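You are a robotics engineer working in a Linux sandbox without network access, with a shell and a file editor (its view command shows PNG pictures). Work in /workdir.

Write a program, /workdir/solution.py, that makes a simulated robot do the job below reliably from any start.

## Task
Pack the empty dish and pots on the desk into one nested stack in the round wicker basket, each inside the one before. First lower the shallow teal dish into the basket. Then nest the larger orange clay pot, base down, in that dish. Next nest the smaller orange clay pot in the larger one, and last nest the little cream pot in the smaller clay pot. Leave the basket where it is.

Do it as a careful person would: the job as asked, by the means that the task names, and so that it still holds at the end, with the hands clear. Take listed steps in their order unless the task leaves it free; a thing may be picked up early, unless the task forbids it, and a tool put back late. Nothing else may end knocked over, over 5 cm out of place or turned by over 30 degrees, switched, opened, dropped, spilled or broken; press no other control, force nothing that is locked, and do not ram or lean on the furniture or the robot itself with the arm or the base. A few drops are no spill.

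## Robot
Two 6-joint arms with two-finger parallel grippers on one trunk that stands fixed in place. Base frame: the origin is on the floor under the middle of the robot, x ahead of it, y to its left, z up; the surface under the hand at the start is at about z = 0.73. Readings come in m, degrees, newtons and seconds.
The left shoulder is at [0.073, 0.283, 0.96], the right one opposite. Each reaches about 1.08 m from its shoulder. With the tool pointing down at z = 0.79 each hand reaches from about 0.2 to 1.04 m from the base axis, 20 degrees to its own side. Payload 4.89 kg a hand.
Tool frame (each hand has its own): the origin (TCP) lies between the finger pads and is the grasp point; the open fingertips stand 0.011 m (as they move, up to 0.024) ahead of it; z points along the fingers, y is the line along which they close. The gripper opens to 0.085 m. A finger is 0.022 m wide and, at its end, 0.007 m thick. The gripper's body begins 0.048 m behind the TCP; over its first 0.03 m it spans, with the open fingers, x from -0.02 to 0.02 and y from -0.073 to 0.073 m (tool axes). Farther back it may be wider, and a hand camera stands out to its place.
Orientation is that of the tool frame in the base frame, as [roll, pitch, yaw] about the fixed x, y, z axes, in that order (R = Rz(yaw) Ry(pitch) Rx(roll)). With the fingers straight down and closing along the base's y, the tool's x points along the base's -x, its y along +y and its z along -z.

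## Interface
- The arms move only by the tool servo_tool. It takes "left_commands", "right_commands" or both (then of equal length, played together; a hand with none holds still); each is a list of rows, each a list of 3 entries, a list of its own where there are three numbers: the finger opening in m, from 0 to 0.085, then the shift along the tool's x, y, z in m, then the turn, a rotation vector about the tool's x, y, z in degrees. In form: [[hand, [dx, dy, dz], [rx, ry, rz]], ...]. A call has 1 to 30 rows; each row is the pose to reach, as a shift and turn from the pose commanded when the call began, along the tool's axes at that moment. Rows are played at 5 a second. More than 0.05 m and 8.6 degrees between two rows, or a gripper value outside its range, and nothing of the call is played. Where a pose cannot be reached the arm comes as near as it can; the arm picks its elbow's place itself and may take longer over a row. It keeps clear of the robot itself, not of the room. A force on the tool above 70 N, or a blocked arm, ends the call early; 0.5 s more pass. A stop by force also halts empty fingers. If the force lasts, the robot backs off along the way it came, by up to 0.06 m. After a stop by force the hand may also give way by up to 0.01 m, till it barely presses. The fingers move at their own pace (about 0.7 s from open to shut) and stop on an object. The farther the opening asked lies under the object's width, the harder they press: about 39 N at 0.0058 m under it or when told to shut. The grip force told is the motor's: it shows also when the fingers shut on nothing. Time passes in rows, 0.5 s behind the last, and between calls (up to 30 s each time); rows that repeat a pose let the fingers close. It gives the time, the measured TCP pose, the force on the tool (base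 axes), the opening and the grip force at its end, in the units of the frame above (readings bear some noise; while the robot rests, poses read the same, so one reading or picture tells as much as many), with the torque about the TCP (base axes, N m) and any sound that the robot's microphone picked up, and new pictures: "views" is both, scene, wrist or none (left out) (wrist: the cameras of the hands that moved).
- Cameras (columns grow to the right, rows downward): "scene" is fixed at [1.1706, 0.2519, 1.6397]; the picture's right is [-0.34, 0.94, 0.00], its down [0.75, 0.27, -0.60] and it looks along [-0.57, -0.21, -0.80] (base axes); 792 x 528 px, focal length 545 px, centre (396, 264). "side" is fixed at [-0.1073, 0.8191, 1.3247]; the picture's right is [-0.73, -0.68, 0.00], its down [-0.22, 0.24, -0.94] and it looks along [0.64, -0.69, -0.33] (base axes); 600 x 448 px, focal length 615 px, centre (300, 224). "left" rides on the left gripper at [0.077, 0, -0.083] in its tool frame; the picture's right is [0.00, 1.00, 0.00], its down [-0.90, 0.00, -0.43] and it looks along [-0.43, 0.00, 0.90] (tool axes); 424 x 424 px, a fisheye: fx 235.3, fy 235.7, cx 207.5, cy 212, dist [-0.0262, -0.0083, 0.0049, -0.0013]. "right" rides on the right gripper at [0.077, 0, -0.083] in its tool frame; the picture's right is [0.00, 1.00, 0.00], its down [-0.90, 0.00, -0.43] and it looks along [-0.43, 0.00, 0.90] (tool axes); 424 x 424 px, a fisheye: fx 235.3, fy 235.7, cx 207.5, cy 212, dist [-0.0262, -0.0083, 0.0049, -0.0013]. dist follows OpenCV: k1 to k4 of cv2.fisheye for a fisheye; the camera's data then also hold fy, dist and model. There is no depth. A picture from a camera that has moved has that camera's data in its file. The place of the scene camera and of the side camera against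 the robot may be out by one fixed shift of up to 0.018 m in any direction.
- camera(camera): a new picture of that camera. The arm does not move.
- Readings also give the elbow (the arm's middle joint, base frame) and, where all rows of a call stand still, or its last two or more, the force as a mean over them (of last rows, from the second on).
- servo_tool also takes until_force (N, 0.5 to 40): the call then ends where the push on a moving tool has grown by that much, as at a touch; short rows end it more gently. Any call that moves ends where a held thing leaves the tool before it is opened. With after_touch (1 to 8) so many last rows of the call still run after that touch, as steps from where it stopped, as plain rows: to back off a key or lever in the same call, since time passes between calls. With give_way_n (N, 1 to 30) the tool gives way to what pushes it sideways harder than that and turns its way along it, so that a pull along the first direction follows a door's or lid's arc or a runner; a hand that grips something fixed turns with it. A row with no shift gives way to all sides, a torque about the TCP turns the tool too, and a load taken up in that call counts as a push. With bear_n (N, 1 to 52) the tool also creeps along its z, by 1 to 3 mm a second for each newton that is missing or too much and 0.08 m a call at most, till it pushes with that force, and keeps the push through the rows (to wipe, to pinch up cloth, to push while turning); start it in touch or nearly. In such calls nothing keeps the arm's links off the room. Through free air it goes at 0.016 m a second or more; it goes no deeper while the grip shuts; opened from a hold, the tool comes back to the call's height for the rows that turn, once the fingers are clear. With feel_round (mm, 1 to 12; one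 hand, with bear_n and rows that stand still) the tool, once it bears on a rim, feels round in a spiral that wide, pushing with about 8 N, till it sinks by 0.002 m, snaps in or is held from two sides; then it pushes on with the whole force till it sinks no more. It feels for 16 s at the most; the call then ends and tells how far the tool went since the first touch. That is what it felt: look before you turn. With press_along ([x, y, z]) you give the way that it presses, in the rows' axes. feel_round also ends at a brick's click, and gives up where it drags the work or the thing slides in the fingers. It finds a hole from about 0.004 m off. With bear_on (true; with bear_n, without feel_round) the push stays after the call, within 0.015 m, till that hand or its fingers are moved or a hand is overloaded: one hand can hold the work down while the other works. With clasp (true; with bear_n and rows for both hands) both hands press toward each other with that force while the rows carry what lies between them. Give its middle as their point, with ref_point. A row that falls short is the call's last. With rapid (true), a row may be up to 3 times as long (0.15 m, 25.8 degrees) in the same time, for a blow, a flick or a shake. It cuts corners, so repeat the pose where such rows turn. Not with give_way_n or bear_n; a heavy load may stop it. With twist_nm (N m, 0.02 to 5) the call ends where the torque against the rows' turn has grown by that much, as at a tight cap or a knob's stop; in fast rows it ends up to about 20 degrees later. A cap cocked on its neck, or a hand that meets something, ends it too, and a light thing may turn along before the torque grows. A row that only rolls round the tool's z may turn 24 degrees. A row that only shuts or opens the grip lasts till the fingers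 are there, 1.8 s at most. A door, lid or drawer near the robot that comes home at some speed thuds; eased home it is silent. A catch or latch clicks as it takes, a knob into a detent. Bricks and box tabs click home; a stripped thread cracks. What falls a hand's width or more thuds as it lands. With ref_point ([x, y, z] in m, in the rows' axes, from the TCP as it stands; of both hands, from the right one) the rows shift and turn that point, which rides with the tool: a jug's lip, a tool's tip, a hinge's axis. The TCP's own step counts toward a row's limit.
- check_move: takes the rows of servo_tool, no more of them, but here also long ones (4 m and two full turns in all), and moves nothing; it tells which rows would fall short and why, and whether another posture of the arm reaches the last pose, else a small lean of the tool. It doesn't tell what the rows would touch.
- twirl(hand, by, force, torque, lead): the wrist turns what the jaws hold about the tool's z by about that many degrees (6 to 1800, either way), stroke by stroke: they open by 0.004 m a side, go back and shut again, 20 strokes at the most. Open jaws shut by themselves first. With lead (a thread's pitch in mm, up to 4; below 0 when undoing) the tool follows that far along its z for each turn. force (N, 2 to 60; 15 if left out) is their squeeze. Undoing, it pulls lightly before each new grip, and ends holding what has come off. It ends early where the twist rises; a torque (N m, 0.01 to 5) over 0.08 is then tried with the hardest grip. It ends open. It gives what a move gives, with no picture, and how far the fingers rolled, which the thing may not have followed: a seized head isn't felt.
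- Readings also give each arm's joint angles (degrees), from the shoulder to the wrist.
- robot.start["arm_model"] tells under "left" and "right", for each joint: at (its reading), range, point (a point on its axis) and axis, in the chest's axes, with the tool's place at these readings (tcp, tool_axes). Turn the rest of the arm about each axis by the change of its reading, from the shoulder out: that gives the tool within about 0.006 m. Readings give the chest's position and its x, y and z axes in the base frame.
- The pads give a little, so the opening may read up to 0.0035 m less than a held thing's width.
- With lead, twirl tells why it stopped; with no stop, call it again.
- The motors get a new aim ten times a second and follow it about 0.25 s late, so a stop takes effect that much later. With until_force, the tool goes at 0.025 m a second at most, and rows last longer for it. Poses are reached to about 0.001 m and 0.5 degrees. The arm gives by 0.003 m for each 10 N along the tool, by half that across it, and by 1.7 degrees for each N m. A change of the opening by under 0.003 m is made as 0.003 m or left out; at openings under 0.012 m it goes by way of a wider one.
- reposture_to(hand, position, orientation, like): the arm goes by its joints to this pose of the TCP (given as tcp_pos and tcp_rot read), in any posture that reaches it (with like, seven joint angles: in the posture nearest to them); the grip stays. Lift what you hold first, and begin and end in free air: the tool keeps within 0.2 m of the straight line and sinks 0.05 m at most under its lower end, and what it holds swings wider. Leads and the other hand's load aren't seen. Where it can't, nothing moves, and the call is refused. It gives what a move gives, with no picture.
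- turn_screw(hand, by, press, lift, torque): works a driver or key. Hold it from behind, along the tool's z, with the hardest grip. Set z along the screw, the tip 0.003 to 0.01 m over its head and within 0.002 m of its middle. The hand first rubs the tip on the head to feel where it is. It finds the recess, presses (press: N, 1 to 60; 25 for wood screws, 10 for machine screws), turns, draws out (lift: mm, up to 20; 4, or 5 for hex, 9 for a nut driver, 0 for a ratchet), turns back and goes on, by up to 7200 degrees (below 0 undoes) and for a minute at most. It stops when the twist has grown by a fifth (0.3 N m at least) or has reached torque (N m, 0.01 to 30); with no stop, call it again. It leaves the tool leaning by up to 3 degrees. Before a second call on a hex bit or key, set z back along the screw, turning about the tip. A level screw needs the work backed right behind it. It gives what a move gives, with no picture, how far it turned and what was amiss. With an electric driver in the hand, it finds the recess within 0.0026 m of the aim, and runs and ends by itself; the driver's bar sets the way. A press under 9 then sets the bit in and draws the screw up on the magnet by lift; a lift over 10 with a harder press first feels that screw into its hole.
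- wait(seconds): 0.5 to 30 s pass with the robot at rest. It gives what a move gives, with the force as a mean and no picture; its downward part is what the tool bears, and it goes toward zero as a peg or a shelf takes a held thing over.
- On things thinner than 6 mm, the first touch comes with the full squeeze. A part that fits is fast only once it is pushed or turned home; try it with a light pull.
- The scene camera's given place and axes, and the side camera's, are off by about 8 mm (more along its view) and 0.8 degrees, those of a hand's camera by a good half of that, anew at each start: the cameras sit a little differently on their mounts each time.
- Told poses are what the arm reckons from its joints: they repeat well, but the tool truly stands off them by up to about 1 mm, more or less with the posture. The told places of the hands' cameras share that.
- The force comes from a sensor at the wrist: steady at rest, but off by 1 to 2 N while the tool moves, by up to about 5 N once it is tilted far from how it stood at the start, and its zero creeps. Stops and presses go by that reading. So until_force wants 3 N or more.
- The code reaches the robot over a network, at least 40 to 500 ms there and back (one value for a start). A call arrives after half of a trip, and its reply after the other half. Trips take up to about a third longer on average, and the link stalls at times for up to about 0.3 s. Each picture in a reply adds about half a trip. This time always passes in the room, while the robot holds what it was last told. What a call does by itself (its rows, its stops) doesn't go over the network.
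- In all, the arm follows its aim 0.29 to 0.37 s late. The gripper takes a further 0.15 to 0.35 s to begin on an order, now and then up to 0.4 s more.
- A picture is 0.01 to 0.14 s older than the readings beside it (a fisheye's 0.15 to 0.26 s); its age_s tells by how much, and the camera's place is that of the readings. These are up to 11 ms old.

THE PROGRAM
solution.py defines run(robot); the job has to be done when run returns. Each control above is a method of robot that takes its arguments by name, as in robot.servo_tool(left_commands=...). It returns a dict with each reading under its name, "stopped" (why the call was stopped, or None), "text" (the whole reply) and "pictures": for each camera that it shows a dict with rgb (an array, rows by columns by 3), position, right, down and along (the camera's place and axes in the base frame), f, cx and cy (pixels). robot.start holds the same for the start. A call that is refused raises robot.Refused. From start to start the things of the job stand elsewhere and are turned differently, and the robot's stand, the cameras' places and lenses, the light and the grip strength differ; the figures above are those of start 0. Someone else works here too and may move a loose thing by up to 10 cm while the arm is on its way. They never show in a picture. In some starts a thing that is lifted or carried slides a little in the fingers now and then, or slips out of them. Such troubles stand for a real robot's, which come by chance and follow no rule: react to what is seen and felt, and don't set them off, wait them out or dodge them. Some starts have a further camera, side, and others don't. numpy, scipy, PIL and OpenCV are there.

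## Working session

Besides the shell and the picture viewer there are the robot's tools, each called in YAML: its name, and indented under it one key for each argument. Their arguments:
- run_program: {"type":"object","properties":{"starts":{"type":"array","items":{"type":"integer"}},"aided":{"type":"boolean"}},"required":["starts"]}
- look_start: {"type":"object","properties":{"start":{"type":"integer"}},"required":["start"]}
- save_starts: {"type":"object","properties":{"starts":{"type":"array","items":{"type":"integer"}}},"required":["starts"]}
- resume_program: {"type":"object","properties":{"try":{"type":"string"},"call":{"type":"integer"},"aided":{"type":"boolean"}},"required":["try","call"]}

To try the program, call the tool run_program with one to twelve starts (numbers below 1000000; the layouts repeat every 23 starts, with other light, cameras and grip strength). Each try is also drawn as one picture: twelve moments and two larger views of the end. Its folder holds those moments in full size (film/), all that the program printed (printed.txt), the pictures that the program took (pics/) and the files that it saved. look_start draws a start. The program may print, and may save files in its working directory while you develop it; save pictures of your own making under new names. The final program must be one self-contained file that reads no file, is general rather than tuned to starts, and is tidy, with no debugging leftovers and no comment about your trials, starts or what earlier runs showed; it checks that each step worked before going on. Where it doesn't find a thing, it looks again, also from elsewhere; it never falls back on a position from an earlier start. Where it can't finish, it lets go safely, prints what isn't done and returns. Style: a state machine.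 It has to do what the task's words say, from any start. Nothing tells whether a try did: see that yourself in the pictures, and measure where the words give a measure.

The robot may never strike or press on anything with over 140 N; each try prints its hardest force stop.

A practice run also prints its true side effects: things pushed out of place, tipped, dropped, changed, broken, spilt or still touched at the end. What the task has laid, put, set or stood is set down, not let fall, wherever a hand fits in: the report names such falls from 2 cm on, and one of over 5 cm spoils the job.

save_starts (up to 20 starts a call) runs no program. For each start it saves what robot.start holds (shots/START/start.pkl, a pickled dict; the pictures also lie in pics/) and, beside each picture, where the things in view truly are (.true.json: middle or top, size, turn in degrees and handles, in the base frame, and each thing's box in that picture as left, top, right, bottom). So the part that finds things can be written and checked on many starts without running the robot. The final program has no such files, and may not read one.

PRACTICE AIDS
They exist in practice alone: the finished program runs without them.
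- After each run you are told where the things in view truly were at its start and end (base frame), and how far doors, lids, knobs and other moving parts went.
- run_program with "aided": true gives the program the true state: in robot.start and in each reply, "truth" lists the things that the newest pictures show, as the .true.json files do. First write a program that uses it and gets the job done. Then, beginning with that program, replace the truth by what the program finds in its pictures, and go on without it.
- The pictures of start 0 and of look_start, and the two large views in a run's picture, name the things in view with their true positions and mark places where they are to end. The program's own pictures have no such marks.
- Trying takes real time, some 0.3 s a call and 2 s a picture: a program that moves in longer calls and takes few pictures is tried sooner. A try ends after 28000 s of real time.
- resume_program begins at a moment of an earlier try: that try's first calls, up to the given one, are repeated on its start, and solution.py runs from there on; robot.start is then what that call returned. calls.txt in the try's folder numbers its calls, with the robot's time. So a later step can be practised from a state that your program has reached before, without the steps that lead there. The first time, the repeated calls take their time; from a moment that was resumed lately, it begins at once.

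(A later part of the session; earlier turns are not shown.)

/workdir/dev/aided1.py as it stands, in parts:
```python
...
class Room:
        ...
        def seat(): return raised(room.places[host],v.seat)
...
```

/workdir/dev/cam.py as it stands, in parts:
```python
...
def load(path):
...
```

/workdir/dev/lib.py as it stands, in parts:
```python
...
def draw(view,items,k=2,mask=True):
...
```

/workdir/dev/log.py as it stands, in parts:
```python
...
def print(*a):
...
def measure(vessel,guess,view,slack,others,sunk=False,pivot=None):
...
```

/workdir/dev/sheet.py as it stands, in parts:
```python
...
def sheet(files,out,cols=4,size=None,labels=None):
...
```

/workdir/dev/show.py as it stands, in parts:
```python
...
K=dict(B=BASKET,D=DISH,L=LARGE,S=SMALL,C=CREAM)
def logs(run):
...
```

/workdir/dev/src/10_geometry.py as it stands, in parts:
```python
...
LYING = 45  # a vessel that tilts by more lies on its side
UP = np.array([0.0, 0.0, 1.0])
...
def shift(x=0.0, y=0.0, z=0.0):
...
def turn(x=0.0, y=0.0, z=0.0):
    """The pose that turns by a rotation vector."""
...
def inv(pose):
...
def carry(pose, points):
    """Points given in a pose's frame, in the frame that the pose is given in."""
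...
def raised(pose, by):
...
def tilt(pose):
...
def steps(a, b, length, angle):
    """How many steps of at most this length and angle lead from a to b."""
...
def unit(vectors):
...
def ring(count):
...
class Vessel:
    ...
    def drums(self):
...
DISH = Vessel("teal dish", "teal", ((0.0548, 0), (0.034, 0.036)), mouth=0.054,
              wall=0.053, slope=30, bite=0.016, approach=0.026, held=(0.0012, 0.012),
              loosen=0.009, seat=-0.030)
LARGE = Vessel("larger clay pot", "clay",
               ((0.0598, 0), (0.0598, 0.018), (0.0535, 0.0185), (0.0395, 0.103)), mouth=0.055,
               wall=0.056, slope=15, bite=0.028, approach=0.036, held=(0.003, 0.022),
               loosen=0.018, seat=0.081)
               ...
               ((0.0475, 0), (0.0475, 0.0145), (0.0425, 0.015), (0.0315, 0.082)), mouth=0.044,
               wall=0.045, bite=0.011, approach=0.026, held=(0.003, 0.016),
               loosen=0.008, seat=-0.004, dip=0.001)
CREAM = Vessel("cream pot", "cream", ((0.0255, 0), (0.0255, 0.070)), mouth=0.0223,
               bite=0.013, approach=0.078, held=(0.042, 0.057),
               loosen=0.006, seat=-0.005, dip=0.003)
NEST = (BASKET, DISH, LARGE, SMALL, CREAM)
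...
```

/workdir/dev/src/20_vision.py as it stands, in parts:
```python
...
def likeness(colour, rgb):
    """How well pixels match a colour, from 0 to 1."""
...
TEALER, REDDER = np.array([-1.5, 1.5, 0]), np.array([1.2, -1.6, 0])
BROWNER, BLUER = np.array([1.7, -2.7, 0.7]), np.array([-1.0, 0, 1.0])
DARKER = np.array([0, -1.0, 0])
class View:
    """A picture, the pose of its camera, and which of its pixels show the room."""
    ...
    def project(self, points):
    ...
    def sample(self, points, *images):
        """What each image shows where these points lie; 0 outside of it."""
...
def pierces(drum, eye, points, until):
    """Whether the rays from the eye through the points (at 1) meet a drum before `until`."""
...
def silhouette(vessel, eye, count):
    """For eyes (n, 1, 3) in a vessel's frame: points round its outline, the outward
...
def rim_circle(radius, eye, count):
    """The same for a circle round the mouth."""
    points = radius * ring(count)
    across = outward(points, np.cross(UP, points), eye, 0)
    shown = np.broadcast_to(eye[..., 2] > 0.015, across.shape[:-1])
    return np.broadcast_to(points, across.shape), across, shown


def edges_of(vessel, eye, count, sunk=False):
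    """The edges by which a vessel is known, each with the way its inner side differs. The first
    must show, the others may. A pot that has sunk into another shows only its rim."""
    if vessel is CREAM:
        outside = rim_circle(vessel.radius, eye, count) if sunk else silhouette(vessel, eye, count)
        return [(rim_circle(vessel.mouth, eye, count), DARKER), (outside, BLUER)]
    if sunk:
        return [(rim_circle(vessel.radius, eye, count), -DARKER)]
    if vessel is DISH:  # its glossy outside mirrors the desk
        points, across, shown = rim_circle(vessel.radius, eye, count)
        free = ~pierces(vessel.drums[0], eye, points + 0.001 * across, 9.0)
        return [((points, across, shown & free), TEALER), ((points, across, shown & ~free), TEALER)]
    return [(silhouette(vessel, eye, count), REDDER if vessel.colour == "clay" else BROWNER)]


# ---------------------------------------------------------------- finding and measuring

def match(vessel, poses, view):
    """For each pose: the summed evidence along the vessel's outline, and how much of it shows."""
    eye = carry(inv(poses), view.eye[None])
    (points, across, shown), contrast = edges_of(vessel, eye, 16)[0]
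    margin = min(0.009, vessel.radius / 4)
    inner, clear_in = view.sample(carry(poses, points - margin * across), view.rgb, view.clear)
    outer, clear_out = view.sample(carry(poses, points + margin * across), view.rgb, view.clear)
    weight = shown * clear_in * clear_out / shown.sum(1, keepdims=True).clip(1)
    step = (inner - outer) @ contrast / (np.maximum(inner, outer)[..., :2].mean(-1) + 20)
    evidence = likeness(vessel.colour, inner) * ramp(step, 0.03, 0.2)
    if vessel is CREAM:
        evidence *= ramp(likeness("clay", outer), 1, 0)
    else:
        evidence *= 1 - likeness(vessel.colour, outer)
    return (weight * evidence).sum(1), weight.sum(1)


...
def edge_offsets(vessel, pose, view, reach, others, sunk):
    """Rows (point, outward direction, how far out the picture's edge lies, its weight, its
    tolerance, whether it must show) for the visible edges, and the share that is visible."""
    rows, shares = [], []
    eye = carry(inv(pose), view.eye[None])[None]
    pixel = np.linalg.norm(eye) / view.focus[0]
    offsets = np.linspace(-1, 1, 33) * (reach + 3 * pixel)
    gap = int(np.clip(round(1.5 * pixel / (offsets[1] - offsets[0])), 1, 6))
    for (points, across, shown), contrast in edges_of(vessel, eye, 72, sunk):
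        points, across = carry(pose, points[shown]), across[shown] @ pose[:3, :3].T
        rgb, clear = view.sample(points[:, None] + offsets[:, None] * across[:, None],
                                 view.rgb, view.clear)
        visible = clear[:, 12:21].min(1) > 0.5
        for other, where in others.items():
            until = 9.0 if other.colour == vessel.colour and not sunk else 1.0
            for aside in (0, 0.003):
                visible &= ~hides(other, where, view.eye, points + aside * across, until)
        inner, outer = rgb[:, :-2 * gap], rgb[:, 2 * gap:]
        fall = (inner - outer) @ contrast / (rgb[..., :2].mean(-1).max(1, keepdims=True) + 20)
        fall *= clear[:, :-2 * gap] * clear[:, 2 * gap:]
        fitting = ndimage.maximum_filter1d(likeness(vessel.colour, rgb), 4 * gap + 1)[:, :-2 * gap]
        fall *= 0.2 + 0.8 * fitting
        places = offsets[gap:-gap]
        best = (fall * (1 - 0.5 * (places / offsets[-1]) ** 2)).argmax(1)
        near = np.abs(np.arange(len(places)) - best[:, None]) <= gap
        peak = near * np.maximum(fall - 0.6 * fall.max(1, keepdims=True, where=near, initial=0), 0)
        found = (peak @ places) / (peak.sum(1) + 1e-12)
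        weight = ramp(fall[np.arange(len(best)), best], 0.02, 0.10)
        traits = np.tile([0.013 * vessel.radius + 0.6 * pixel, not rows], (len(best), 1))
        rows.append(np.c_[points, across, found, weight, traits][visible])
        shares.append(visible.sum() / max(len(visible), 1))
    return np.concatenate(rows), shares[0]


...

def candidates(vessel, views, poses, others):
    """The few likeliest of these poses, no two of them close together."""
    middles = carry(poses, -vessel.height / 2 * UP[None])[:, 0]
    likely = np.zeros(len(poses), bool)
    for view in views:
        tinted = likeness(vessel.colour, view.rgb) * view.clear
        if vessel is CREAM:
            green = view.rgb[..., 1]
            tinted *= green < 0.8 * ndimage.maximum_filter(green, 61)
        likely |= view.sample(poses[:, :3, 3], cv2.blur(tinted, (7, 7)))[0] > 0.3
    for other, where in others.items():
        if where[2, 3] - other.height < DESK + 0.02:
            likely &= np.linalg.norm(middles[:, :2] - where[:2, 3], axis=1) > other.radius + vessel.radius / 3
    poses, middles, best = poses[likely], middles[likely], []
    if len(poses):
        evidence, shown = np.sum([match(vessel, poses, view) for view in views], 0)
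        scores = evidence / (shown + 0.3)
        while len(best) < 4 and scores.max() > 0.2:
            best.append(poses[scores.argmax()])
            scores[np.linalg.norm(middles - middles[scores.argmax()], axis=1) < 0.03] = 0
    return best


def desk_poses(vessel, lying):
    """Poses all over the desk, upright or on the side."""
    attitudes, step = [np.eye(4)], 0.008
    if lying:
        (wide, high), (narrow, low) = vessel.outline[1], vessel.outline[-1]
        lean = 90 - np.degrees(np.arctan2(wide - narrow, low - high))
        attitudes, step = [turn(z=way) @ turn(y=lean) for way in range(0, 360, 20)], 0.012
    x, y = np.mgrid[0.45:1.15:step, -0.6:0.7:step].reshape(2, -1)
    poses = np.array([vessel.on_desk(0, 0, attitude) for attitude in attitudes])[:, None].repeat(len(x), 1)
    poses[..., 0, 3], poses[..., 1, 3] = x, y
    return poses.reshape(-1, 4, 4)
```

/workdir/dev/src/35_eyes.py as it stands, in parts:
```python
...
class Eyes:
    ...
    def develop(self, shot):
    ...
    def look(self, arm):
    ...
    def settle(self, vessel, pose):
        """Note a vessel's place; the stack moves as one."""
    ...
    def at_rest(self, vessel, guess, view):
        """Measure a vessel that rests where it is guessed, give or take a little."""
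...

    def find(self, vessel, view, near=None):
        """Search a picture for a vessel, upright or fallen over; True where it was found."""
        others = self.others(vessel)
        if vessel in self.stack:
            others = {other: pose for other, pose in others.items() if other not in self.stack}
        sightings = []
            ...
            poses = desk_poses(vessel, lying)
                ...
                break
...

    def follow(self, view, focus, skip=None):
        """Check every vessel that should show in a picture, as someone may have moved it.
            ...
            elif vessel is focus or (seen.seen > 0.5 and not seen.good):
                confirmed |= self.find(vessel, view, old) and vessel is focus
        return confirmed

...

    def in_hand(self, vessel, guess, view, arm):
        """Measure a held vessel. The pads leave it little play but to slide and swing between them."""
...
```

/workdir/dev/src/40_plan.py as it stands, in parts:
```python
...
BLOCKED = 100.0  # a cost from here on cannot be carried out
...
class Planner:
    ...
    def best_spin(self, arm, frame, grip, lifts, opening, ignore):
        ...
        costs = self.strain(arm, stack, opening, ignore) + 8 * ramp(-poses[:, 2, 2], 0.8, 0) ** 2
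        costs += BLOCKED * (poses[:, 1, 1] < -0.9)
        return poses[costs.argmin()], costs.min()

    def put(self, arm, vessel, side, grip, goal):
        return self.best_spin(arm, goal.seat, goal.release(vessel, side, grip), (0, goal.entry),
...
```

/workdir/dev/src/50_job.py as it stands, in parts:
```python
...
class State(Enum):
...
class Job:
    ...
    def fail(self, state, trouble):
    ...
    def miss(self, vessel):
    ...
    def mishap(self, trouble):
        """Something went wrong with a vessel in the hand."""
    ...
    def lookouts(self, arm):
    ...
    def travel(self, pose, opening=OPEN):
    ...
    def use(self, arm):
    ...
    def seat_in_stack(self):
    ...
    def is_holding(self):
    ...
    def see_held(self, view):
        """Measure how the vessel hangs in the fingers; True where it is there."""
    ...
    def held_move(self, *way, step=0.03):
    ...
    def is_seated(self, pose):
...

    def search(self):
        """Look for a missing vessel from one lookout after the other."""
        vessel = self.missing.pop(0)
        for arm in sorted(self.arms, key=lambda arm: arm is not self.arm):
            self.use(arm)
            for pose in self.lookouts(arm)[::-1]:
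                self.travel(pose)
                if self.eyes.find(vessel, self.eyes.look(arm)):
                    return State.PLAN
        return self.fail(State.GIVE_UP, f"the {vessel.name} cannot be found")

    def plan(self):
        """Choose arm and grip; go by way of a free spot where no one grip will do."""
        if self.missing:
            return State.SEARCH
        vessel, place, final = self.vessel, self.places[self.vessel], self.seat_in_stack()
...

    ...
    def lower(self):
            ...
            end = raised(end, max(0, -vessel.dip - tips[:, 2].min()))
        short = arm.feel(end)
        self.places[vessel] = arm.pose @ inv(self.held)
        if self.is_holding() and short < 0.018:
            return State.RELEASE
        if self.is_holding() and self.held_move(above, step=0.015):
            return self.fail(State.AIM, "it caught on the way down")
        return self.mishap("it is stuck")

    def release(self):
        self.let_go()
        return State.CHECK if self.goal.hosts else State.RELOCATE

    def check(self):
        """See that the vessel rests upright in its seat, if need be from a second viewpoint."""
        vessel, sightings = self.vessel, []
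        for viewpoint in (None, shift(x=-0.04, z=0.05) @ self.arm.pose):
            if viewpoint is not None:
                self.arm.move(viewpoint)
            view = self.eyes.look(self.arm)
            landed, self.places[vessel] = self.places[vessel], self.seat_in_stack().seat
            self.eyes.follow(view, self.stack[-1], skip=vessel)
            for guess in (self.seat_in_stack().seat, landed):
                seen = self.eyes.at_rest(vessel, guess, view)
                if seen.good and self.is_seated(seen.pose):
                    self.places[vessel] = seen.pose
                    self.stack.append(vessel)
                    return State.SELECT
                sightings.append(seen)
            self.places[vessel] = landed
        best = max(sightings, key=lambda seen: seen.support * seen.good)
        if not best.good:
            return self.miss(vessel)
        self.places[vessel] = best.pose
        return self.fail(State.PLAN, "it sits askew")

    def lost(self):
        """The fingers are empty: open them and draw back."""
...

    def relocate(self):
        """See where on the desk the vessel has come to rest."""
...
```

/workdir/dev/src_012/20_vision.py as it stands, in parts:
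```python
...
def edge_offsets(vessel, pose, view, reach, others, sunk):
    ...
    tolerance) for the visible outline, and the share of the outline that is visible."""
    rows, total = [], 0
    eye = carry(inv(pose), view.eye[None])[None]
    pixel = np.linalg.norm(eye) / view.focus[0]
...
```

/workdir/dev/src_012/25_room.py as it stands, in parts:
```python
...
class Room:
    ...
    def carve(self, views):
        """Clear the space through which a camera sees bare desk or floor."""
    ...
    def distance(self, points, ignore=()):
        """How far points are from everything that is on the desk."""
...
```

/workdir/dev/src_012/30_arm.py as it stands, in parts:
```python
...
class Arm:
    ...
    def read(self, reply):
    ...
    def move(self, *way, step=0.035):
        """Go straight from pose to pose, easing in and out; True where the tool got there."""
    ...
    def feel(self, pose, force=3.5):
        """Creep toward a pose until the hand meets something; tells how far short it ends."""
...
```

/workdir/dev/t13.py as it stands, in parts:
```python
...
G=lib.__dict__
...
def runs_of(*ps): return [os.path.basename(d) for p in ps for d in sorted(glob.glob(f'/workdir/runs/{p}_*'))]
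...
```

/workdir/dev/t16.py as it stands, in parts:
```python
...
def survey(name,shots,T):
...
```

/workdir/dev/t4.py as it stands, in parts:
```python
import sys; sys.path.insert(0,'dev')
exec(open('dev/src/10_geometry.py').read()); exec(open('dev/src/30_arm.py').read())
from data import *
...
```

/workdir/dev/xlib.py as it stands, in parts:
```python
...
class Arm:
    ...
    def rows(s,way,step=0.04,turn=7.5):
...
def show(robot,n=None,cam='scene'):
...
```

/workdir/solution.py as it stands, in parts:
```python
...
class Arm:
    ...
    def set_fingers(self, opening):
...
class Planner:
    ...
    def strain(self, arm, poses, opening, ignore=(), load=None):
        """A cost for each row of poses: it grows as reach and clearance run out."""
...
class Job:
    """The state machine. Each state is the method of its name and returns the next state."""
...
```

run_program:
  starts: [7,11,15,18]
  aided: true

```text
start 7: the program ran to its end; ended at 184 s after 87 calls; force stops 0; side effects: none; picture: runs/015_start7/film.png
truly, at the start (base frame, m): sorting dish middle [0.914, 0.224, 0.748], turned 23.0 degrees; wicker pot middle [0.713, 0.053, 0.766], turned -95.0 degrees; clay flower pot middle [0.597, -0.158, 0.781], turned 75.0 degrees; clay flower pot middle [0.726, 0.363, 0.771], turned -105.0 degrees; brush pot middle [0.591, -0.022, 0.765], turned 119.0 degrees; printer scan key middle [0.857, 0.388, 0.922], slid to -0.0 (shut 0.0, open 0.002); printer copy key middle [0.857, 0.424, 0.922], slid to -0.0 (shut 0.0, open 0.002); printer power key middle [0.857, 0.46, 0.922], slid to -0.0 (shut 0.0, open 0.002); ink hatch middle [0.946, 0.415, 0.936], turned to -0.0 degrees (shut 0.0, open 95.0); printer output flap middle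 [0.836, 0.585, 0.814], turned to 0.0 degrees (shut 0.0, open 90.0); pencil case middle [0.61, -0.34, 0.759]
truly, at the end (base frame, m): sorting dish middle [0.714, 0.052, 0.753], turned 24.0 degrees; wicker pot middle [0.713, 0.052, 0.766], turned -94.0 degrees; clay flower pot middle [0.714, 0.054, 0.801], turned 101.0 degrees; clay flower pot middle [0.714, 0.054, 0.798], turned -124.0 degrees; brush pot middle [0.715, 0.054, 0.799], turned 117.0 degrees; pencil case middle [0.61, -0.34, 0.759]; jotter middle [0.68, -0.555, 0.749], turned -89.0 degrees; diary middle [0.68, -0.555, 0.736], turned -91.0 degrees
truly, parts that move: printer scan key slides from 0 (shut) to 2 (open) mm: -0 at the start, -0 to -0 on the way, -0 at the end; printer copy key slides from 0 (shut) to 2 (open) mm: -0 at the start, -0 to -0 on the way, -0 at the end; printer power key slides from 0 (shut) to 2 (open) mm: -0 at the start, -0 to -0 on the way, -0 at the end; ink hatch turns from 0 (shut) to 95 (open) degrees: -0 at the start, -0 to -0 on the way, -0 at the end; printer output flap turns from 0 (shut) to 90 (open) degrees: 0 at the start, 0 to 0 on the way, 0 at the end; keyboard space key slides from 0 (shut) to 2 (open) mm: -0 at the start, -0 to -0 on the way, -0 at the end; keyboard save key slides from 0 (shut) to 2 (open) mm: -0 at the start, -0 to -0 on the way, -0 at the end; keyboard z key slides from 0 (shut) to 2 (open) mm: -0 at the start, -0 to -0 on the way, -0 at the end

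start 11: the program ran to its end; ended at 215 s after 93 calls; force stops 0; side effects: none; picture: runs/015_start11/film.png
truly, at the start (base frame, m): sorting dish middle [0.812, 0.121, 0.748], turned -135.0 degrees; wicker pot middle [0.881, -0.082, 0.766], turned -66.0 degrees; clay flower pot middle [0.649, -0.049, 0.781], turned -82.0 degrees; clay flower pot middle [0.798, 0.333, 0.771], turned 18.0 degrees; brush pot middle [0.671, 0.121, 0.765], turned -32.0 degrees; pencil case middle [0.66, -0.39, 0.759]; computer mouse middle [0.829, -0.224, 0.747], turned -86.0 degrees
truly, at the end (base frame, m): sorting dish middle [0.88, -0.078, 0.753], turned -126.0 degrees; wicker pot middle [0.881, -0.08, 0.766], turned -66.0 degrees; clay flower pot middle [0.881, -0.079, 0.801], turned -99.0 degrees; clay flower pot middle [0.882, -0.081, 0.808], turned 14.0 degrees; brush pot middle [0.881, -0.081, 0.809], turned -62.0 degrees; pencil case middle [0.66, -0.39, 0.759]
truly, parts that move: printer scan key slides from 0 (shut) to 2 (open) mm: -0 at the start, -0 to -0 on the way, -0 at the end; printer copy key slides from 0 (shut) to 2 (open) mm: -0 at the start, -0 to -0 on the way, -0 at the end; printer power key slides from 0 (shut) to 2 (open) mm: -0 at the start, -0 to -0 on the way, -0 at the end; ink hatch turns from 0 (shut) to 95 (open) degrees: -0 at the start, -0 to -0 on the way, -0 at the end; printer output flap turns from 0 (shut) to 90 (open) degrees: 0 at the start, 0 to 0 on the way, 0 at the end; keyboard space key slides from 0 (shut) to 2 (open) mm: -0 at the start, -0 to -0 on the way, -0 at the end; keyboard save key slides from 0 (shut) to 2 (open) mm: -0 at the start, -0 to -0 on the way, -0 at the end; keyboard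 z key slides from 0 (shut) to 2 (open) mm: -0 at the start, -0 to -0 on the way, -0 at the end

start 15: the program ran to its end; ended at 182 s after 84 calls; force stops 0; side effects: none; picture: runs/015_start15/film.png
truly, at the start (base frame, m): sorting dish middle [0.759, 0.231, 0.748], turned -101.0 degrees; wicker pot middle [0.818, 0.063, 0.766], turned 165.0 degrees; clay flower pot middle [0.687, -0.12, 0.781], turned -20.0 degrees; clay flower pot middle [0.688, 0.398, 0.771], turned -110.0 degrees; brush pot middle [0.645, 0.078, 0.765], turned -49.0 degrees; pencil case middle [0.66, -0.34, 0.759]; computer mouse middle [0.829, -0.174, 0.747], turned -86.0 degrees
truly, at the end (base frame, m): sorting dish middle [0.818, 0.064, 0.753], turned -64.0 degrees; wicker pot middle [0.817, 0.063, 0.766], turned 165.0 degrees; clay flower pot middle [0.818, 0.065, 0.801], turned -8.0 degrees; clay flower pot middle [0.816, 0.063, 0.808], turned -126.0 degrees; brush pot middle [0.817, 0.062, 0.809], turned -43.0 degrees; pencil case middle [0.66, -0.34, 0.759]
truly, parts that move: printer scan key slides from 0 (shut) to 2 (open) mm: -0 at the start, -0 to -0 on the way, -0 at the end; printer copy key slides from 0 (shut) to 2 (open) mm: -0 at the start, -0 to -0 on the way, -0 at the end; printer power key slides from 0 (shut) to 2 (open) mm: -0 at the start, -0 to -0 on the way, -0 at the end; ink hatch turns from 0 (shut) to 95 (open) degrees: -0 at the start, -0 to -0 on the way, -0 at the end; keyboard space key slides from 0 (shut) to 2 (open) mm: -0 at the start, -0 to -0 on the way, -0 at the end; keyboard save key slides from 0 (shut) to 2 (open) mm: -0 at the start, -0 to -0 on the way, -0 at the end; keyboard z key slides from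 0 (shut) to 2 (open) mm: -0 at the start, -0 to -0 on the way, -0 at the end; keyboard x key slides from 0 (shut) to 2 (open) mm: -0 at the start, -0 to -0 on the way, -0 at the end

start 18: the program ran to its end; ended at 207 s after 93 calls; force stops 0; side effects: none; picture: runs/015_start18/film.png
truly, at the start (base frame, m): sorting dish middle [0.738, 0.308, 0.748], turned 73.0 degrees; wicker pot middle [0.777, 0.005, 0.766], turned 135.0 degrees; clay flower pot middle [0.644, -0.171, 0.781], turned 89.0 degrees; clay flower pot middle [0.608, 0.17, 0.771], turned 85.0 degrees; brush pot middle [0.595, 0.058, 0.765], turned -92.0 degrees; printer scan key middle [0.857, 0.338, 0.922], slid to -0.0 (shut 0.0, open 0.002); printer copy key middle [0.857, 0.374, 0.922], slid to -0.0 (shut 0.0, open 0.002); printer power key middle [0.857, 0.41, 0.922], slid to -0.0 (shut 0.0, open 0.002); ink hatch middle [0.946, 0.365, 0.936], turned to -0.0 degrees (shut 0.0, open 95.0)
truly, at the end (base frame, m): sorting dish middle [0.779, 0.005, 0.753], turned 35.0 degrees; wicker pot middle [0.779, 0.006, 0.766], turned 135.0 degrees; clay flower pot middle [0.779, 0.004, 0.801], turned 98.0 degrees; clay flower pot middle [0.781, 0.003, 0.808], turned 83.0 degrees; brush pot middle [0.781, 0.002, 0.809], turned -104.0 degrees; pencil case middle [0.61, -0.39, 0.759]; jotter middle [0.68, -0.605, 0.749], turned -89.0 degrees; diary middle [0.68, -0.605, 0.736], turned -91.0 degrees
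truly, parts that move: printer scan key slides from 0 (shut) to 2 (open) mm: -0 at the start, -0 to -0 on the way, -0 at the end; printer copy key slides from 0 (shut) to 2 (open) mm: -0 at the start, -0 to -0 on the way, -0 at the end; printer power key slides from 0 (shut) to 2 (open) mm: -0 at the start, -0 to -0 on the way, -0 at the end; ink hatch turns from 0 (shut) to 95 (open) degrees: -0 at the start, -0 to -0 on the way, -0 at the end; printer output flap turns from 0 (shut) to 90 (open) degrees: 0 at the start, 0 to 0 on the way, 0 at the end; keyboard space key slides from 0 (shut) to 2 (open) mm: -0 at the start, -0 to -0 on the way, -0 at the end; keyboard z key slides from 0 (shut) to 2 (open) mm: -0 at the start, -0 to -0 on the way, -0 at the end; keyboard save key slides from 0 (shut) to 2 (open) mm: -0 at the start, -0 to -0 on the way, -0 at the end
```

```bash
cd /workdir && python3 dev/summ.py 015 | sed 's/; the commanded.*//' | cut -c1-200; cd dev; python3 t17.py 015
```

```text
015_start7 ['87', '184.2'] D15/t0 L0/t1 S24/t4 C26/t4 | 
015_start11 ['93', '215.4'] D14/t0 L0/t1 S25/t1 C29/t1 | lift:D:3:q0.00
       teal dish: it has been moved
015_start15 ['84', '182.4'] D14/t0 L0/t1 S25/t3 C29/t2 | 
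015_start18 ['93', '206.8'] D15/t0 L0/t0 S24/t4 C26/t3 | approach:S:72:q0.27
       smaller clay pot: the smaller clay pot is not seen where it should be
015_start7 D:aim[0, -8, 18] D:aim[-1, -9, 18] S:lift[0, -7, 5] S:aim[0, -8, 5] OUT 0
```

```bash
cd /workdir/dev && python3 - <<'E'
def sub(path,old,new,count=1):
    s=open(path).read(); assert s.count(old)>=1,(path,old); open(path,'w').write(s.replace(old,new,count))
def between(path,a,b,new):
    s=open(path).read(); i=s.index(a); j=s.index(b,i); open(path,'w').write(s[:i]+new+s[j:])
p='src/10_geometry.py'
sub(p,"wall=0.045, bite=0.011, approach=0.026, held=(0.003, 0.016),\n               loosen=0.008,","wall=0.0445, slope=15, bite=0.022, approach=0.030, held=(0.003, 0.020),\n               loosen=0.012,")
sub(p,"bite=0.013, approach=0.078","bite=0.024, approach=0.078")
sub(p,"seat=-0.005, dip=0.003","seat=-0.005, dip=0.005")
sub(p,"slope=30, bite=0.016","slope=30, bite=0.021")
p='src/20_vision.py'
between(p,"def edges_of(","# ---------------------------------------------------------------- finding",'''def edges_of(vessel, pose, eye, count, sunk=False):
    """The edges by which a vessel is known: each with the way its inner side differs, and
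    whether it must show. A pot that has sunk into another shows only its rim."""
    if vessel is CREAM:
        mouth = rim_circle(vessel.mouth, eye, count), DARKER, True
        if sunk:
            return [mouth, (rim_circle(vessel.radius, eye, count), BLUER, False)]
        if tilt(pose) > LYING or not mouth[0][2].any():
            return [(silhouette(vessel, eye, count), BLUER, True), mouth]
        return [mouth, (silhouette(vessel, eye, count), BLUER, False)]
    if sunk:
        return [(rim_circle(vessel.radius, eye, count), -DARKER, True)]
    if vessel is DISH:  # its glossy outside mirrors the desk
        points, across, shown = rim_circle(vessel.radius, eye, count)
        free = ~pierces(vessel.drums[0], eye, points + 0.001 * across, 9.0)
        return [((points, across, shown & free), TEALER, True),
                ((points, across, shown & ~free), TEALER, False)]
    return [(silhouette(vessel, eye, count), REDDER if vessel.colour == "clay" else BROWNER, True)]


''')
sub(p,"shown = np.broadcast_to(eye[..., 2] > 0.015, across.shape[:-1])","shown = np.broadcast_to(unit(eye)[..., 2] > 0.15, across.shape[:-1])")
sub(p,"(points, across, shown), contrast = edges_of(vessel, eye, 16)[0]","(points, across, shown), contrast, _ = edges_of(vessel, poses[0], eye, 16)[0]")
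sub(p,"for (points, across, shown), contrast in edges_of(vessel, eye, 72, sunk):","for (points, across, shown), contrast, due in edges_of(vessel, pose, eye, 72, sunk):")
sub(p,"+ 0.6 * pixel, not rows]","+ 0.6 * pixel, due]")
sub(p,"    rows, shares = [], []\n","    rows, total = [], 0\n")
sub(p,"        shares.append(visible.sum() / max(len(visible), 1))\n    return np.concatenate(rows), shares[0]\n","        total += due * len(points)\n    rows = np.concatenate(rows)\n    return rows, rows[:, -1].sum() / max(total, 1)\n")
between(p,"def candidates(","    for other, where in others.items():\n        if where",'''def candidates(vessel, views, poses, others):
    """The few likeliest of these poses, no two of them close together."""
    middles = carry(poses, -vessel.height / 2 * UP[None])[:, 0]
    lying = tilt(poses[0]) > LYING
    likely = np.zeros(len(poses), bool)
    for view in views:
        tinted = likeness(vessel.colour, view.rgb) * view.clear
        red, green, blue = np.moveaxis(view.rgb + 8, -1, 0)
        if vessel is CREAM and lying:
            tinted *= blue / red > cv2.blur(blue / red, (91, 91)) + 0.02
        elif vessel is CREAM:
            tinted *= green < 0.8 * ndimage.maximum_filter(green, 61)
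        likely |= view.sample(middles if lying else poses[:, :3, 3], cv2.blur(tinted, (7, 7)))[0] > 0.3
''')
p='src/35_eyes.py'
between(p,"    def find(self","    def follow(",'''    def spots(self, vessel, lying, near):
        """The poses in which a vessel could be resting."""
        poses = desk_poses(vessel, lying)
        if vessel in self.stack[1:]:
            poses[:, 2, 3] = self.room.places[vessel][2, 3]
        if near is not None:
            poses = poses[np.linalg.norm(poses[:, :2, 3] - near[:2, 3], axis=1) < 0.14]
        if vessel in self.room.places:
            poses = poses[self.room.distance(poses[:, :3, 3], NEST) > 0.005]
        return poses

    def find(self, vessel, views, stances, near=None):
        """Search pictures for a vessel, lying or not; True where they agree on a place."""
        others = {other: pose for other, pose in self.others(vessel).items()
                  if not {vessel, other} <= set(self.stack)}
        guesses = [guess for lying in stances
                   for guess in candidates(vessel, views, self.spots(vessel, lying, near), others)]
        if vessel is CREAM:  # its outline does not tell which end is open
            guesses += [guess @ shift(z=-vessel.height) @ turn(x=180)
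                        for guess in guesses if tilt(guess) > LYING]
        best, best_score = None, 0
        for guess in guesses:
            sightings = [self.at_rest(vessel, guess, view) for view in views]
            seen = sum(sighting.seen for sighting in sightings)
            support = sum(sighting.support * sighting.seen for sighting in sightings) / (seen + 1e-9)
            score = support * seen ** 0.3 + 0.02 * sum(faces(guess, view) for view in views)
            if support > 0.72 and seen > 0.45 * np.sqrt(len(views)) and score > best_score:
                best = max(sightings, key=lambda sighting: sighting.support * sighting.seen).pose
                best_score = score
        if best is not None:
            self.settle(vessel, best)
        return best is not None

''')
sub(p,"self.find(vessel, view, old) and vessel is focus","self.find(vessel, [view], [tilt(old) > LYING], old) and vessel is focus")
sub('src/20_vision.py',"def desk_poses(",'''def faces(pose, view):
    """Whether a vessel's mouth is turned toward a camera."""
    return unit(view.eye - pose[:3, 3]) @ pose[:3, 2] > 0.15


def desk_poses(''')
sub('src/20_vision.py',"    lying = tilt(poses[0]) > LYING\n","    lying = len(poses) and tilt(poses[0]) > LYING\n")
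p='src/40_plan.py'
sub(p,"        costs += BLOCKED * (poses[:, 1, 1] < -0.9)\n","        costs += BLOCKED * (poses[:, 1, 1] < -0.9)\n        if tilt(frame) < LYING:  # a vessel that sits askew is taken on its high side\n            costs += 200 * (poses[:, 2, 3].max() - poses[:, 2, 3])\n")
p='src/50_job.py'
between(p,"    def search(self):","    def plan(self)",'''    def search(self):
        """Look for a missing vessel from the lookouts of one arm, then of the other."""
        vessel = self.missing.pop(0)
        may_lie = vessel is not DISH and vessel not in self.stack
        for arm in sorted(self.arms, key=lambda arm: arm is not self.arm):
            self.use(arm)
            views = []
            for pose in self.lookouts(arm):
                self.travel(pose)
                views.append(self.eyes.look(arm))
            if self.eyes.find(vessel, views, {False, may_lie}):
                return State.PLAN
        return self.fail(State.GIVE_UP, f"the {vessel.name} cannot be found")

''')
between(p,"        short = arm.feel(end)","    def release(self)",'''        short = arm.feel(end)
        self.places[vessel] = expected = arm.pose @ inv(self.held)
        if vessel in (DISH, LARGE):  # the others are guided by the pot that they go into
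            self.see_held(self.eyes.look(arm))
        if not self.is_holding():
            return self.mishap("it came out of the fingers")
        slid = steps(expected, self.places[vessel], 0.012, 7) > 1
        if short < 0.018 and not slid:
            return State.RELEASE
        if self.held_move(above, step=0.015):
            return self.fail(State.AIM, "it has slid in the fingers" if slid else "it caught on the way down")
        return self.mishap("it is stuck")

''')
between(p,"    def check(self):","    def lost(self)",'''    def check(self):
        """See that the vessel rests upright in its seat, if need be from a second viewpoint."""
        vessel, sightings = self.vessel, []
        for second in (False, True):
            if second:
                self.arm.move(shift(x=-0.04, z=0.05) @ self.arm.pose)
            view = self.eyes.look(self.arm)
            self.places[vessel] = self.seat_in_stack().seat
            self.eyes.follow(view, self.stack[-1], skip=vessel)
            seen = self.eyes.in_seat(vessel, self.seat_in_stack().seat, view)
            if seen.good and self.is_seated(seen.pose):
                self.places[vessel] = seen.pose
                self.stack.append(vessel)
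                return State.SELECT
            sightings.append(seen)
        best = max(sightings, key=lambda seen: seen.support * seen.good)
        if not best.good:
            return self.miss(vessel)
        self.places[vessel] = best.pose
        return self.fail(State.PLAN, "it sits askew")

''')
sub('src/35_eyes.py',"    def in_hand(",'''    def in_seat(self, vessel, seat, view):
        """Measure a vessel that was let go into its seat, where it may also sit askew."""
        seen = self.at_rest(vessel, seat, view)
        if seen.support < 0.85:
            foot = seat @ shift(z=-vessel.height)
            leaning = [raised(foot @ turn(*lean * axis) @ inv(foot) @ seat, lean / 2000)
                       for lean, axis in product((10, 22), ring(8))]
            askew = [self.at_rest(vessel, guess, view) for guess in leaning]
            seen = max(seen, *askew, key=lambda other: other.support * other.good + 0.1 * (other is seen))
        return seen

    def in_hand(''')
E
python3 - <<'E'
from t13 import *
import time
M,VW=logs('014_start15')
shots,T=pickle.load(open('../runs/014_start15/survey.pkl','rb'))
import t16
room,eyes=t16.survey('15',shots,T); room.carve([eyes.develop(s) for s in shots])
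ms=[m for m in M if m['state'] in('relocate','search')]
room.places.update({K[k]:p for k,p in ms[0]['others'].items()}); eyes.stack[:]=NEST[:4]
ids=sorted({m['views'][0] for m in ms})[:3]; ims=[]
for sel in ([ids[0]],[ids[1]],ids):
    vs=[View(*VW[i]) for i in sel]; t=time.time(); ok=eyes.find(CREAM,vs,{False,True}); p=room.places[CREAM]
    r=eyes.at_rest(CREAM,p,vs[0])
    print(ok,(p@shift(z=-0.035))[:3,3],p[:3,2],r.support,r.seen,time.time()-t)
print(ms[0]['truth']['C'])
E
```

```text
15 B[1, 0] D[0, 0] L[1, 0] S[1, 1] C[1, 0] 5.1s
False [0.6477 0.0784 0.765 ] [0. 0. 1.] 0.23382030533560202 1.0 0.6143088340759277
False [0.6477 0.0784 0.765 ] [0. 0. 1.] 0.2252482485123145 1.0 0.6988670825958252
False [0.6477 0.0784 0.765 ] [0. 0. 1.] 0.23382030533560202 1.0 2.0604043006896973
{'name': 'brush pot', 'centre': [0.632, 0.023, 0.754], 'size': [0.052, 0.049, 0.07], 'yaw': -9.0, 'tilt': 90, 'foot_top_z': [0.719, 0.79]}
```

```bash
cd /workdir/dev && cat > t18.py <<'E'
from t13 import *
M,VW=logs('014_start15')
ms=[m for m in M if m['state'] in('relocate','search')]
ids=sorted({m['views'][0] for m in ms})[:2]; ims=[]
for i in ids:
    w=View(*VW[i]); best=None
    for way in range(0,180,10):
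        att=turn(z=way)@turn(y=90); c=np.array([0.632,0.023,0.7555]); g=shift(*c)@att@shift(z=0.035)
        r=measure(CREAM,g,w,(0.008,0.008,0.0005,0,0,10),{})
        if best is None or r.support>best[0].support: best=(r,way)
    r=best[0]; print(best[1],r.support,(r.pose@shift(z=-0.035))[:3,3],match(CREAM,r.pose[None],w))
    u=w.project((r.pose@shift(z=-0.035))[:3,3]).astype(int)
    print(w.rgb[u[1]-26:u[1]+27:3,u[0]].astype(int).tolist()); print(w.rgb[u[1],u[0]-33:u[0]+34:6].astype(int).tolist())
    im=draw(w,[(CREAM,r.pose)],k=5); ims.append(im[u[1]*5-250:u[1]*5+250,u[0]*5-250:u[0]*5+250])
sheet(ims,'out/a.jpg',2,(400,400))
E
python3 t18.py
```

```text
60 0.5849992941556378 [0.6324 0.0224 0.7554] (array([0.6105]), array([1.]))
[[141, 114, 73], [128, 101, 62], [119, 94, 58], [177, 158, 123], [205, 188, 152], [210, 192, 157], [219, 201, 165], [230, 212, 177], [241, 223, 188], [250, 232, 198], [254, 243, 211], [254, 253, 232], [254, 254, 248], [254, 254, 235], [252, 246, 216], [189, 167, 129], [172, 140, 95], [186, 153, 107]]
[[227, 195, 141], [224, 203, 166], [231, 214, 180], [241, 224, 190], [246, 229, 194], [245, 227, 193], [251, 234, 200], [254, 243, 208], [254, 244, 210], [254, 245, 212], [188, 156, 107], [187, 153, 105]]
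40 0.6981741113156675 [0.6319 0.0222 0.7554] (array([0.5922]), array([1.]))
[[157, 125, 81], [151, 121, 78], [137, 108, 68], [142, 118, 81], [200, 182, 147], [208, 191, 156], [215, 198, 163], [226, 209, 174], [237, 219, 185], [250, 232, 198], [254, 246, 213], [254, 253, 234], [254, 254, 250], [254, 254, 232], [242, 231, 197], [178, 150, 109], [174, 142, 98], [177, 144, 100]]
[[235, 202, 146], [232, 203, 153], [253, 239, 205], [252, 236, 202], [250, 235, 200], [246, 229, 194], [245, 227, 192], [241, 223, 187], [236, 217, 182], [230, 210, 172], [167, 135, 88], [184, 150, 99]]
```

View /workdir/dev/out/a.jpg

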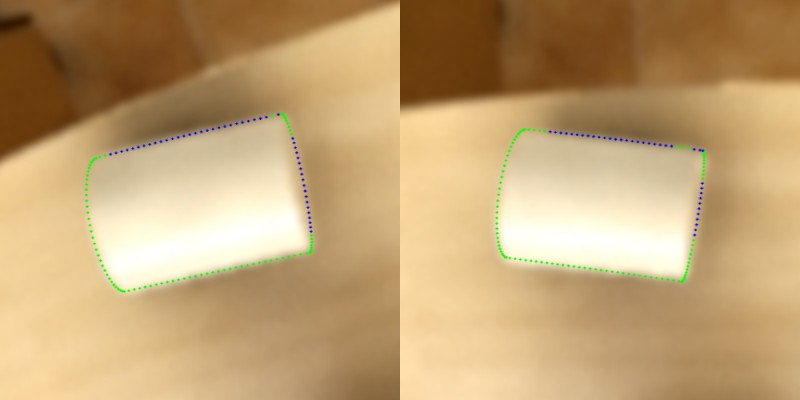

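```bash
cd /workdir/dev && cat > t19.py <<'E'
from t13 import *
C=[]
for run in runs_of('013','014','015'):
    M,VW=logs(run); seen=set()
    for m in M:
        if m['v']=='C' and m['state']=='approach' and m['support']>0.9 and m['seen']>0.9 and m['views'][0] not in seen and tilt(m['pose'])<5 and 'C' in m['truth']:
            seen.add(m['views'][0]); C.append((run,m,View(*VW[m['views'][0]])))
print(len(C)); old=G['edges_of']
for c in ([-1,0,1],[-1,0,1.3],[-1,0,1.6],[-1,0,2],[-1.5,0,2.0],[-2,0,2.6],[-2,0,3],[0,-1.5,2],[0,-2,2.5]):
    G['edges_of']=lambda v,p,e,n,s=False:[(silhouette(v,e,n),np.array(c,float),True)]
    Q=[];E=[]
    for run,m,w in C:
        r=G['measure'](CREAM,m['pose'],w,(0.008,0.008,0.0005,0,0,0),{K[k]:p for k,p in m['others'].items()})
        if r.seen>0.6: Q.append(r.support); E.append(G['match'](CREAM,m['pose'][None],w)[0][0])
    print(c,len(Q),np.percentile(Q,[2,10,25,50]).round(2),np.percentile(E,[2,10,25,50]).round(2))
E
python3 t19.py
```

```text
89
[-1, 0, 1] 88 [0.1  0.19 0.28 0.41] [0.09 0.15 0.27 0.35]
[-1, 0, 1.3] 89 [0.19 0.33 0.51 0.69] [0.1  0.16 0.24 0.37]
[-1, 0, 1.6] 89 [0.26 0.43 0.65 0.8 ] [0.12 0.18 0.28 0.41]
[-1, 0, 2] 89 [0.3  0.48 0.7  0.86] [0.13 0.22 0.29 0.42]
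[-1.5, 0, 2.0] 89 [0.27 0.45 0.67 0.78] [0.17 0.24 0.31 0.51]
[-2, 0, 2.6] 89 [0.29 0.48 0.69 0.81] [0.22 0.3  0.37 0.56]
[-2, 0, 3] 89 [0.33 0.51 0.72 0.86] [0.19 0.28 0.33 0.53]
[0, -1.5, 2] 89 [0.22 0.36 0.57 0.74] [0.09 0.14 0.25 0.36]
[0, -2, 2.5] 89 [0.25 0.38 0.6  0.76] [0.14 0.2  0.29 0.42]
```

```bash
cd /workdir/dev && cat > t20.py <<'E'
exec(open('t19.py').read().split('for c in')[0])
G['edges_of']=lambda v,p,e,n,s=False:[(silhouette(v,e,n),np.array([-2,0,3.]),True)]
R=[]
for run,m,w in C:
    r=G['measure'](CREAM,m['pose'],w,(0.008,0.008,0.0005,0,0,0),{K[k]:p for k,p in m['others'].items()}); R.append((r.support,run,r,w))
R.sort(key=lambda x:x[0]); ims=[]; used=set()
for q,run,r,w in R:
    if run in used: continue
    used.add(run); u=w.project((r.pose@shift(z=-0.03))[:3,3]).astype(int).clip(60,364); im=draw(w,[(CREAM,r.pose)],k=3,mask=False)[u[1]*3-180:u[1]*3+180,u[0]*3-180:u[0]*3+180].copy()
    cv2.putText(im,'%s %.2f'%(run,q),(3,20),0,0.6,(255,0,0),2); ims.append(im)
sheet(ims[:8],'out/a.jpg',4,(330,330))
E
python3 t20.py
```

```text
89
```

View /workdir/dev/out/a.jpg

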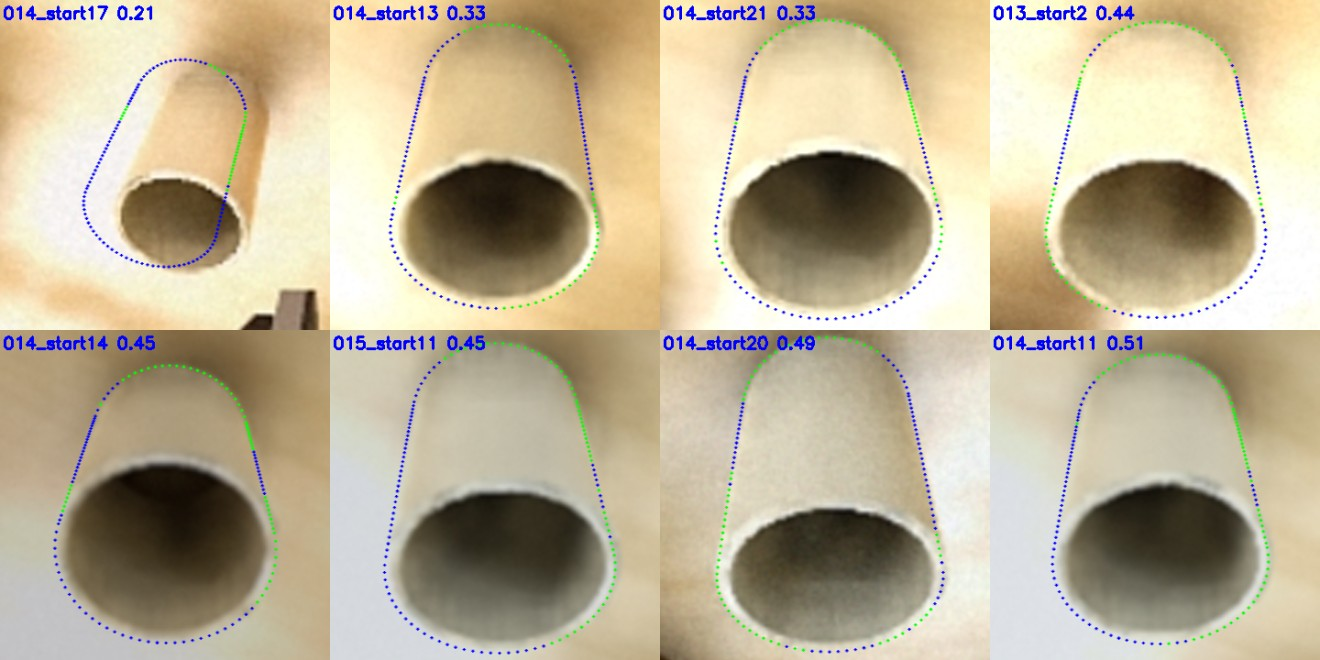

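```bash
cd /workdir/dev && sed -i 's/np.array(\[-1.0, 0, 1.0\])/np.array([-1.6, 0, 2.6])/' src/20_vision.py && cat > fault.py <<'E'

# ======== development faults only ========
_rng=np.random.default_rng(); _done=set()
_carry=Job.carry
def _fcarry(j):
    k=_S[j.vessel]; a=j.arm
    if k in _FAULT.get('topple','') and ('t',k) not in _done:
        _done.add(('t',k)); v=j.vessel; p=j.places[v]; c=p@shift(z=-v.height/2)
        best=None
        for n in range(40):
            ang=_rng.uniform(0,6.283); goal=raised(c@turn(55*np.cos(ang),55*np.sin(ang),0)@inv(c)@a.pose,0.012)
            cost=j.planner.strain(a,goal[None,None],0.06,[v])[0]+BLOCKED*(goal[2,2]>-0.5)
            if best is None or cost<best[0]: best=(cost,goal)
            if cost<8: break
        j.held_move(raised(a.pose,0.015),best[1]); a.set_fingers(a.opening+0.03); a.set_fingers(a.opening); print('FAULT topple',k,round(best[0],1))
        return State.LOST
    if k in _FAULT.get('drop','') and ('d',k) not in _done:
        _done.add(('d',k)); j.held_move(raised(a.pose,_rng.uniform(0.02,0.09))); a.set_fingers(a.opening+0.02); print('FAULT drop',k); return State.LOST
    if k in _FAULT.get('stack','') and ('s',k) not in _done:
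        _done.add(('s',k)); ang=_rng.uniform(0,6.283); d=_FAULT.get('by',0.09)
        for m in j.stack: j.places[m]=shift(d*np.cos(ang),d*np.sin(ang))@j.places[m]
        j.goal=j.seat_in_stack(); print('FAULT stack',k,round(ang,1))
    return _carry(j)
Job.carry=_fcarry
_lower=Job.lower
def _flower(j):
    k=_S[j.vessel]; a=j.arm
    if k in _FAULT.get('over','') and ('o',k) not in _done and j.goal.hosts:
        _done.add(('o',k)); j.held_move(shift(*_rng.normal(0,0.006,2))@a.pose); a.set_fingers(a.opening+0.02); print('FAULT over',k); return State.LOST
    if k in _FAULT.get('askew','') and ('a',k) not in _done and j.goal.hosts:
        _done.add(('a',k)); v=j.vessel; ang=_rng.uniform(0,6.283); f=j.goal.seat@shift(z=-v.height)
        j.put=raised(f@turn(16*np.cos(ang),16*np.sin(ang),0)@inv(f)@j.put,0.006); j.held_move(raised(j.put,j.goal.entry)); a.feel(j.put); print('FAULT askew',k); return State.RELEASE
    return _lower(j)
Job.lower=_flower
E
cat > build.sh <<'E'
#!/bin/bash
cd /workdir; cat dev/src/*.py > solution.py
[ "$1" = log ] && cat dev/log.py >> solution.py
[ -n "$2" ] && { echo "_FAULT=dict($2)" >> solution.py; cat dev/fault.py >> solution.py; }
python3 -m py_compile solution.py && rm -rf __pycache__; wc -l solution.py
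E
python3 t13.py DLSC 015; python3 t14.py C 014 015 | tail -4; cd ..; dev/build.sh log "topple='LSC'"
```

```text
D 9 err med 3.1 max 4.0 zbias -0.2 q 0.98/0.90 tilt 1.2 seen 0.61
L 8 err med 2.2 max 2.9 zbias 0.3 q 0.93/0.86 tilt 1.6 seen 0.74
S 8 err med 2.2 max 3.1 zbias 0.1 q 0.98/0.95 tilt 1.4 seen 0.31
C 8 err med 2.0 max 2.4 zbias 1.3 q 0.90/0.80 tilt 2.1 seen 0.61
('C', 'approach') 35 err med 2.0 max 2.7 q 0.96/0.60 seen 1.00
('C', 'check') 15 err med 3.4 max 5.0 q 1.00/1.00 seen 1.00
('C', 'relocate') 1 err med 2.8 max 2.8 q 1.00/1.00 seen 1.00
('C', 'side') 116 err med 2.0 max 8.6 q 0.94/0.46 seen 0.50
1355 solution.py
```

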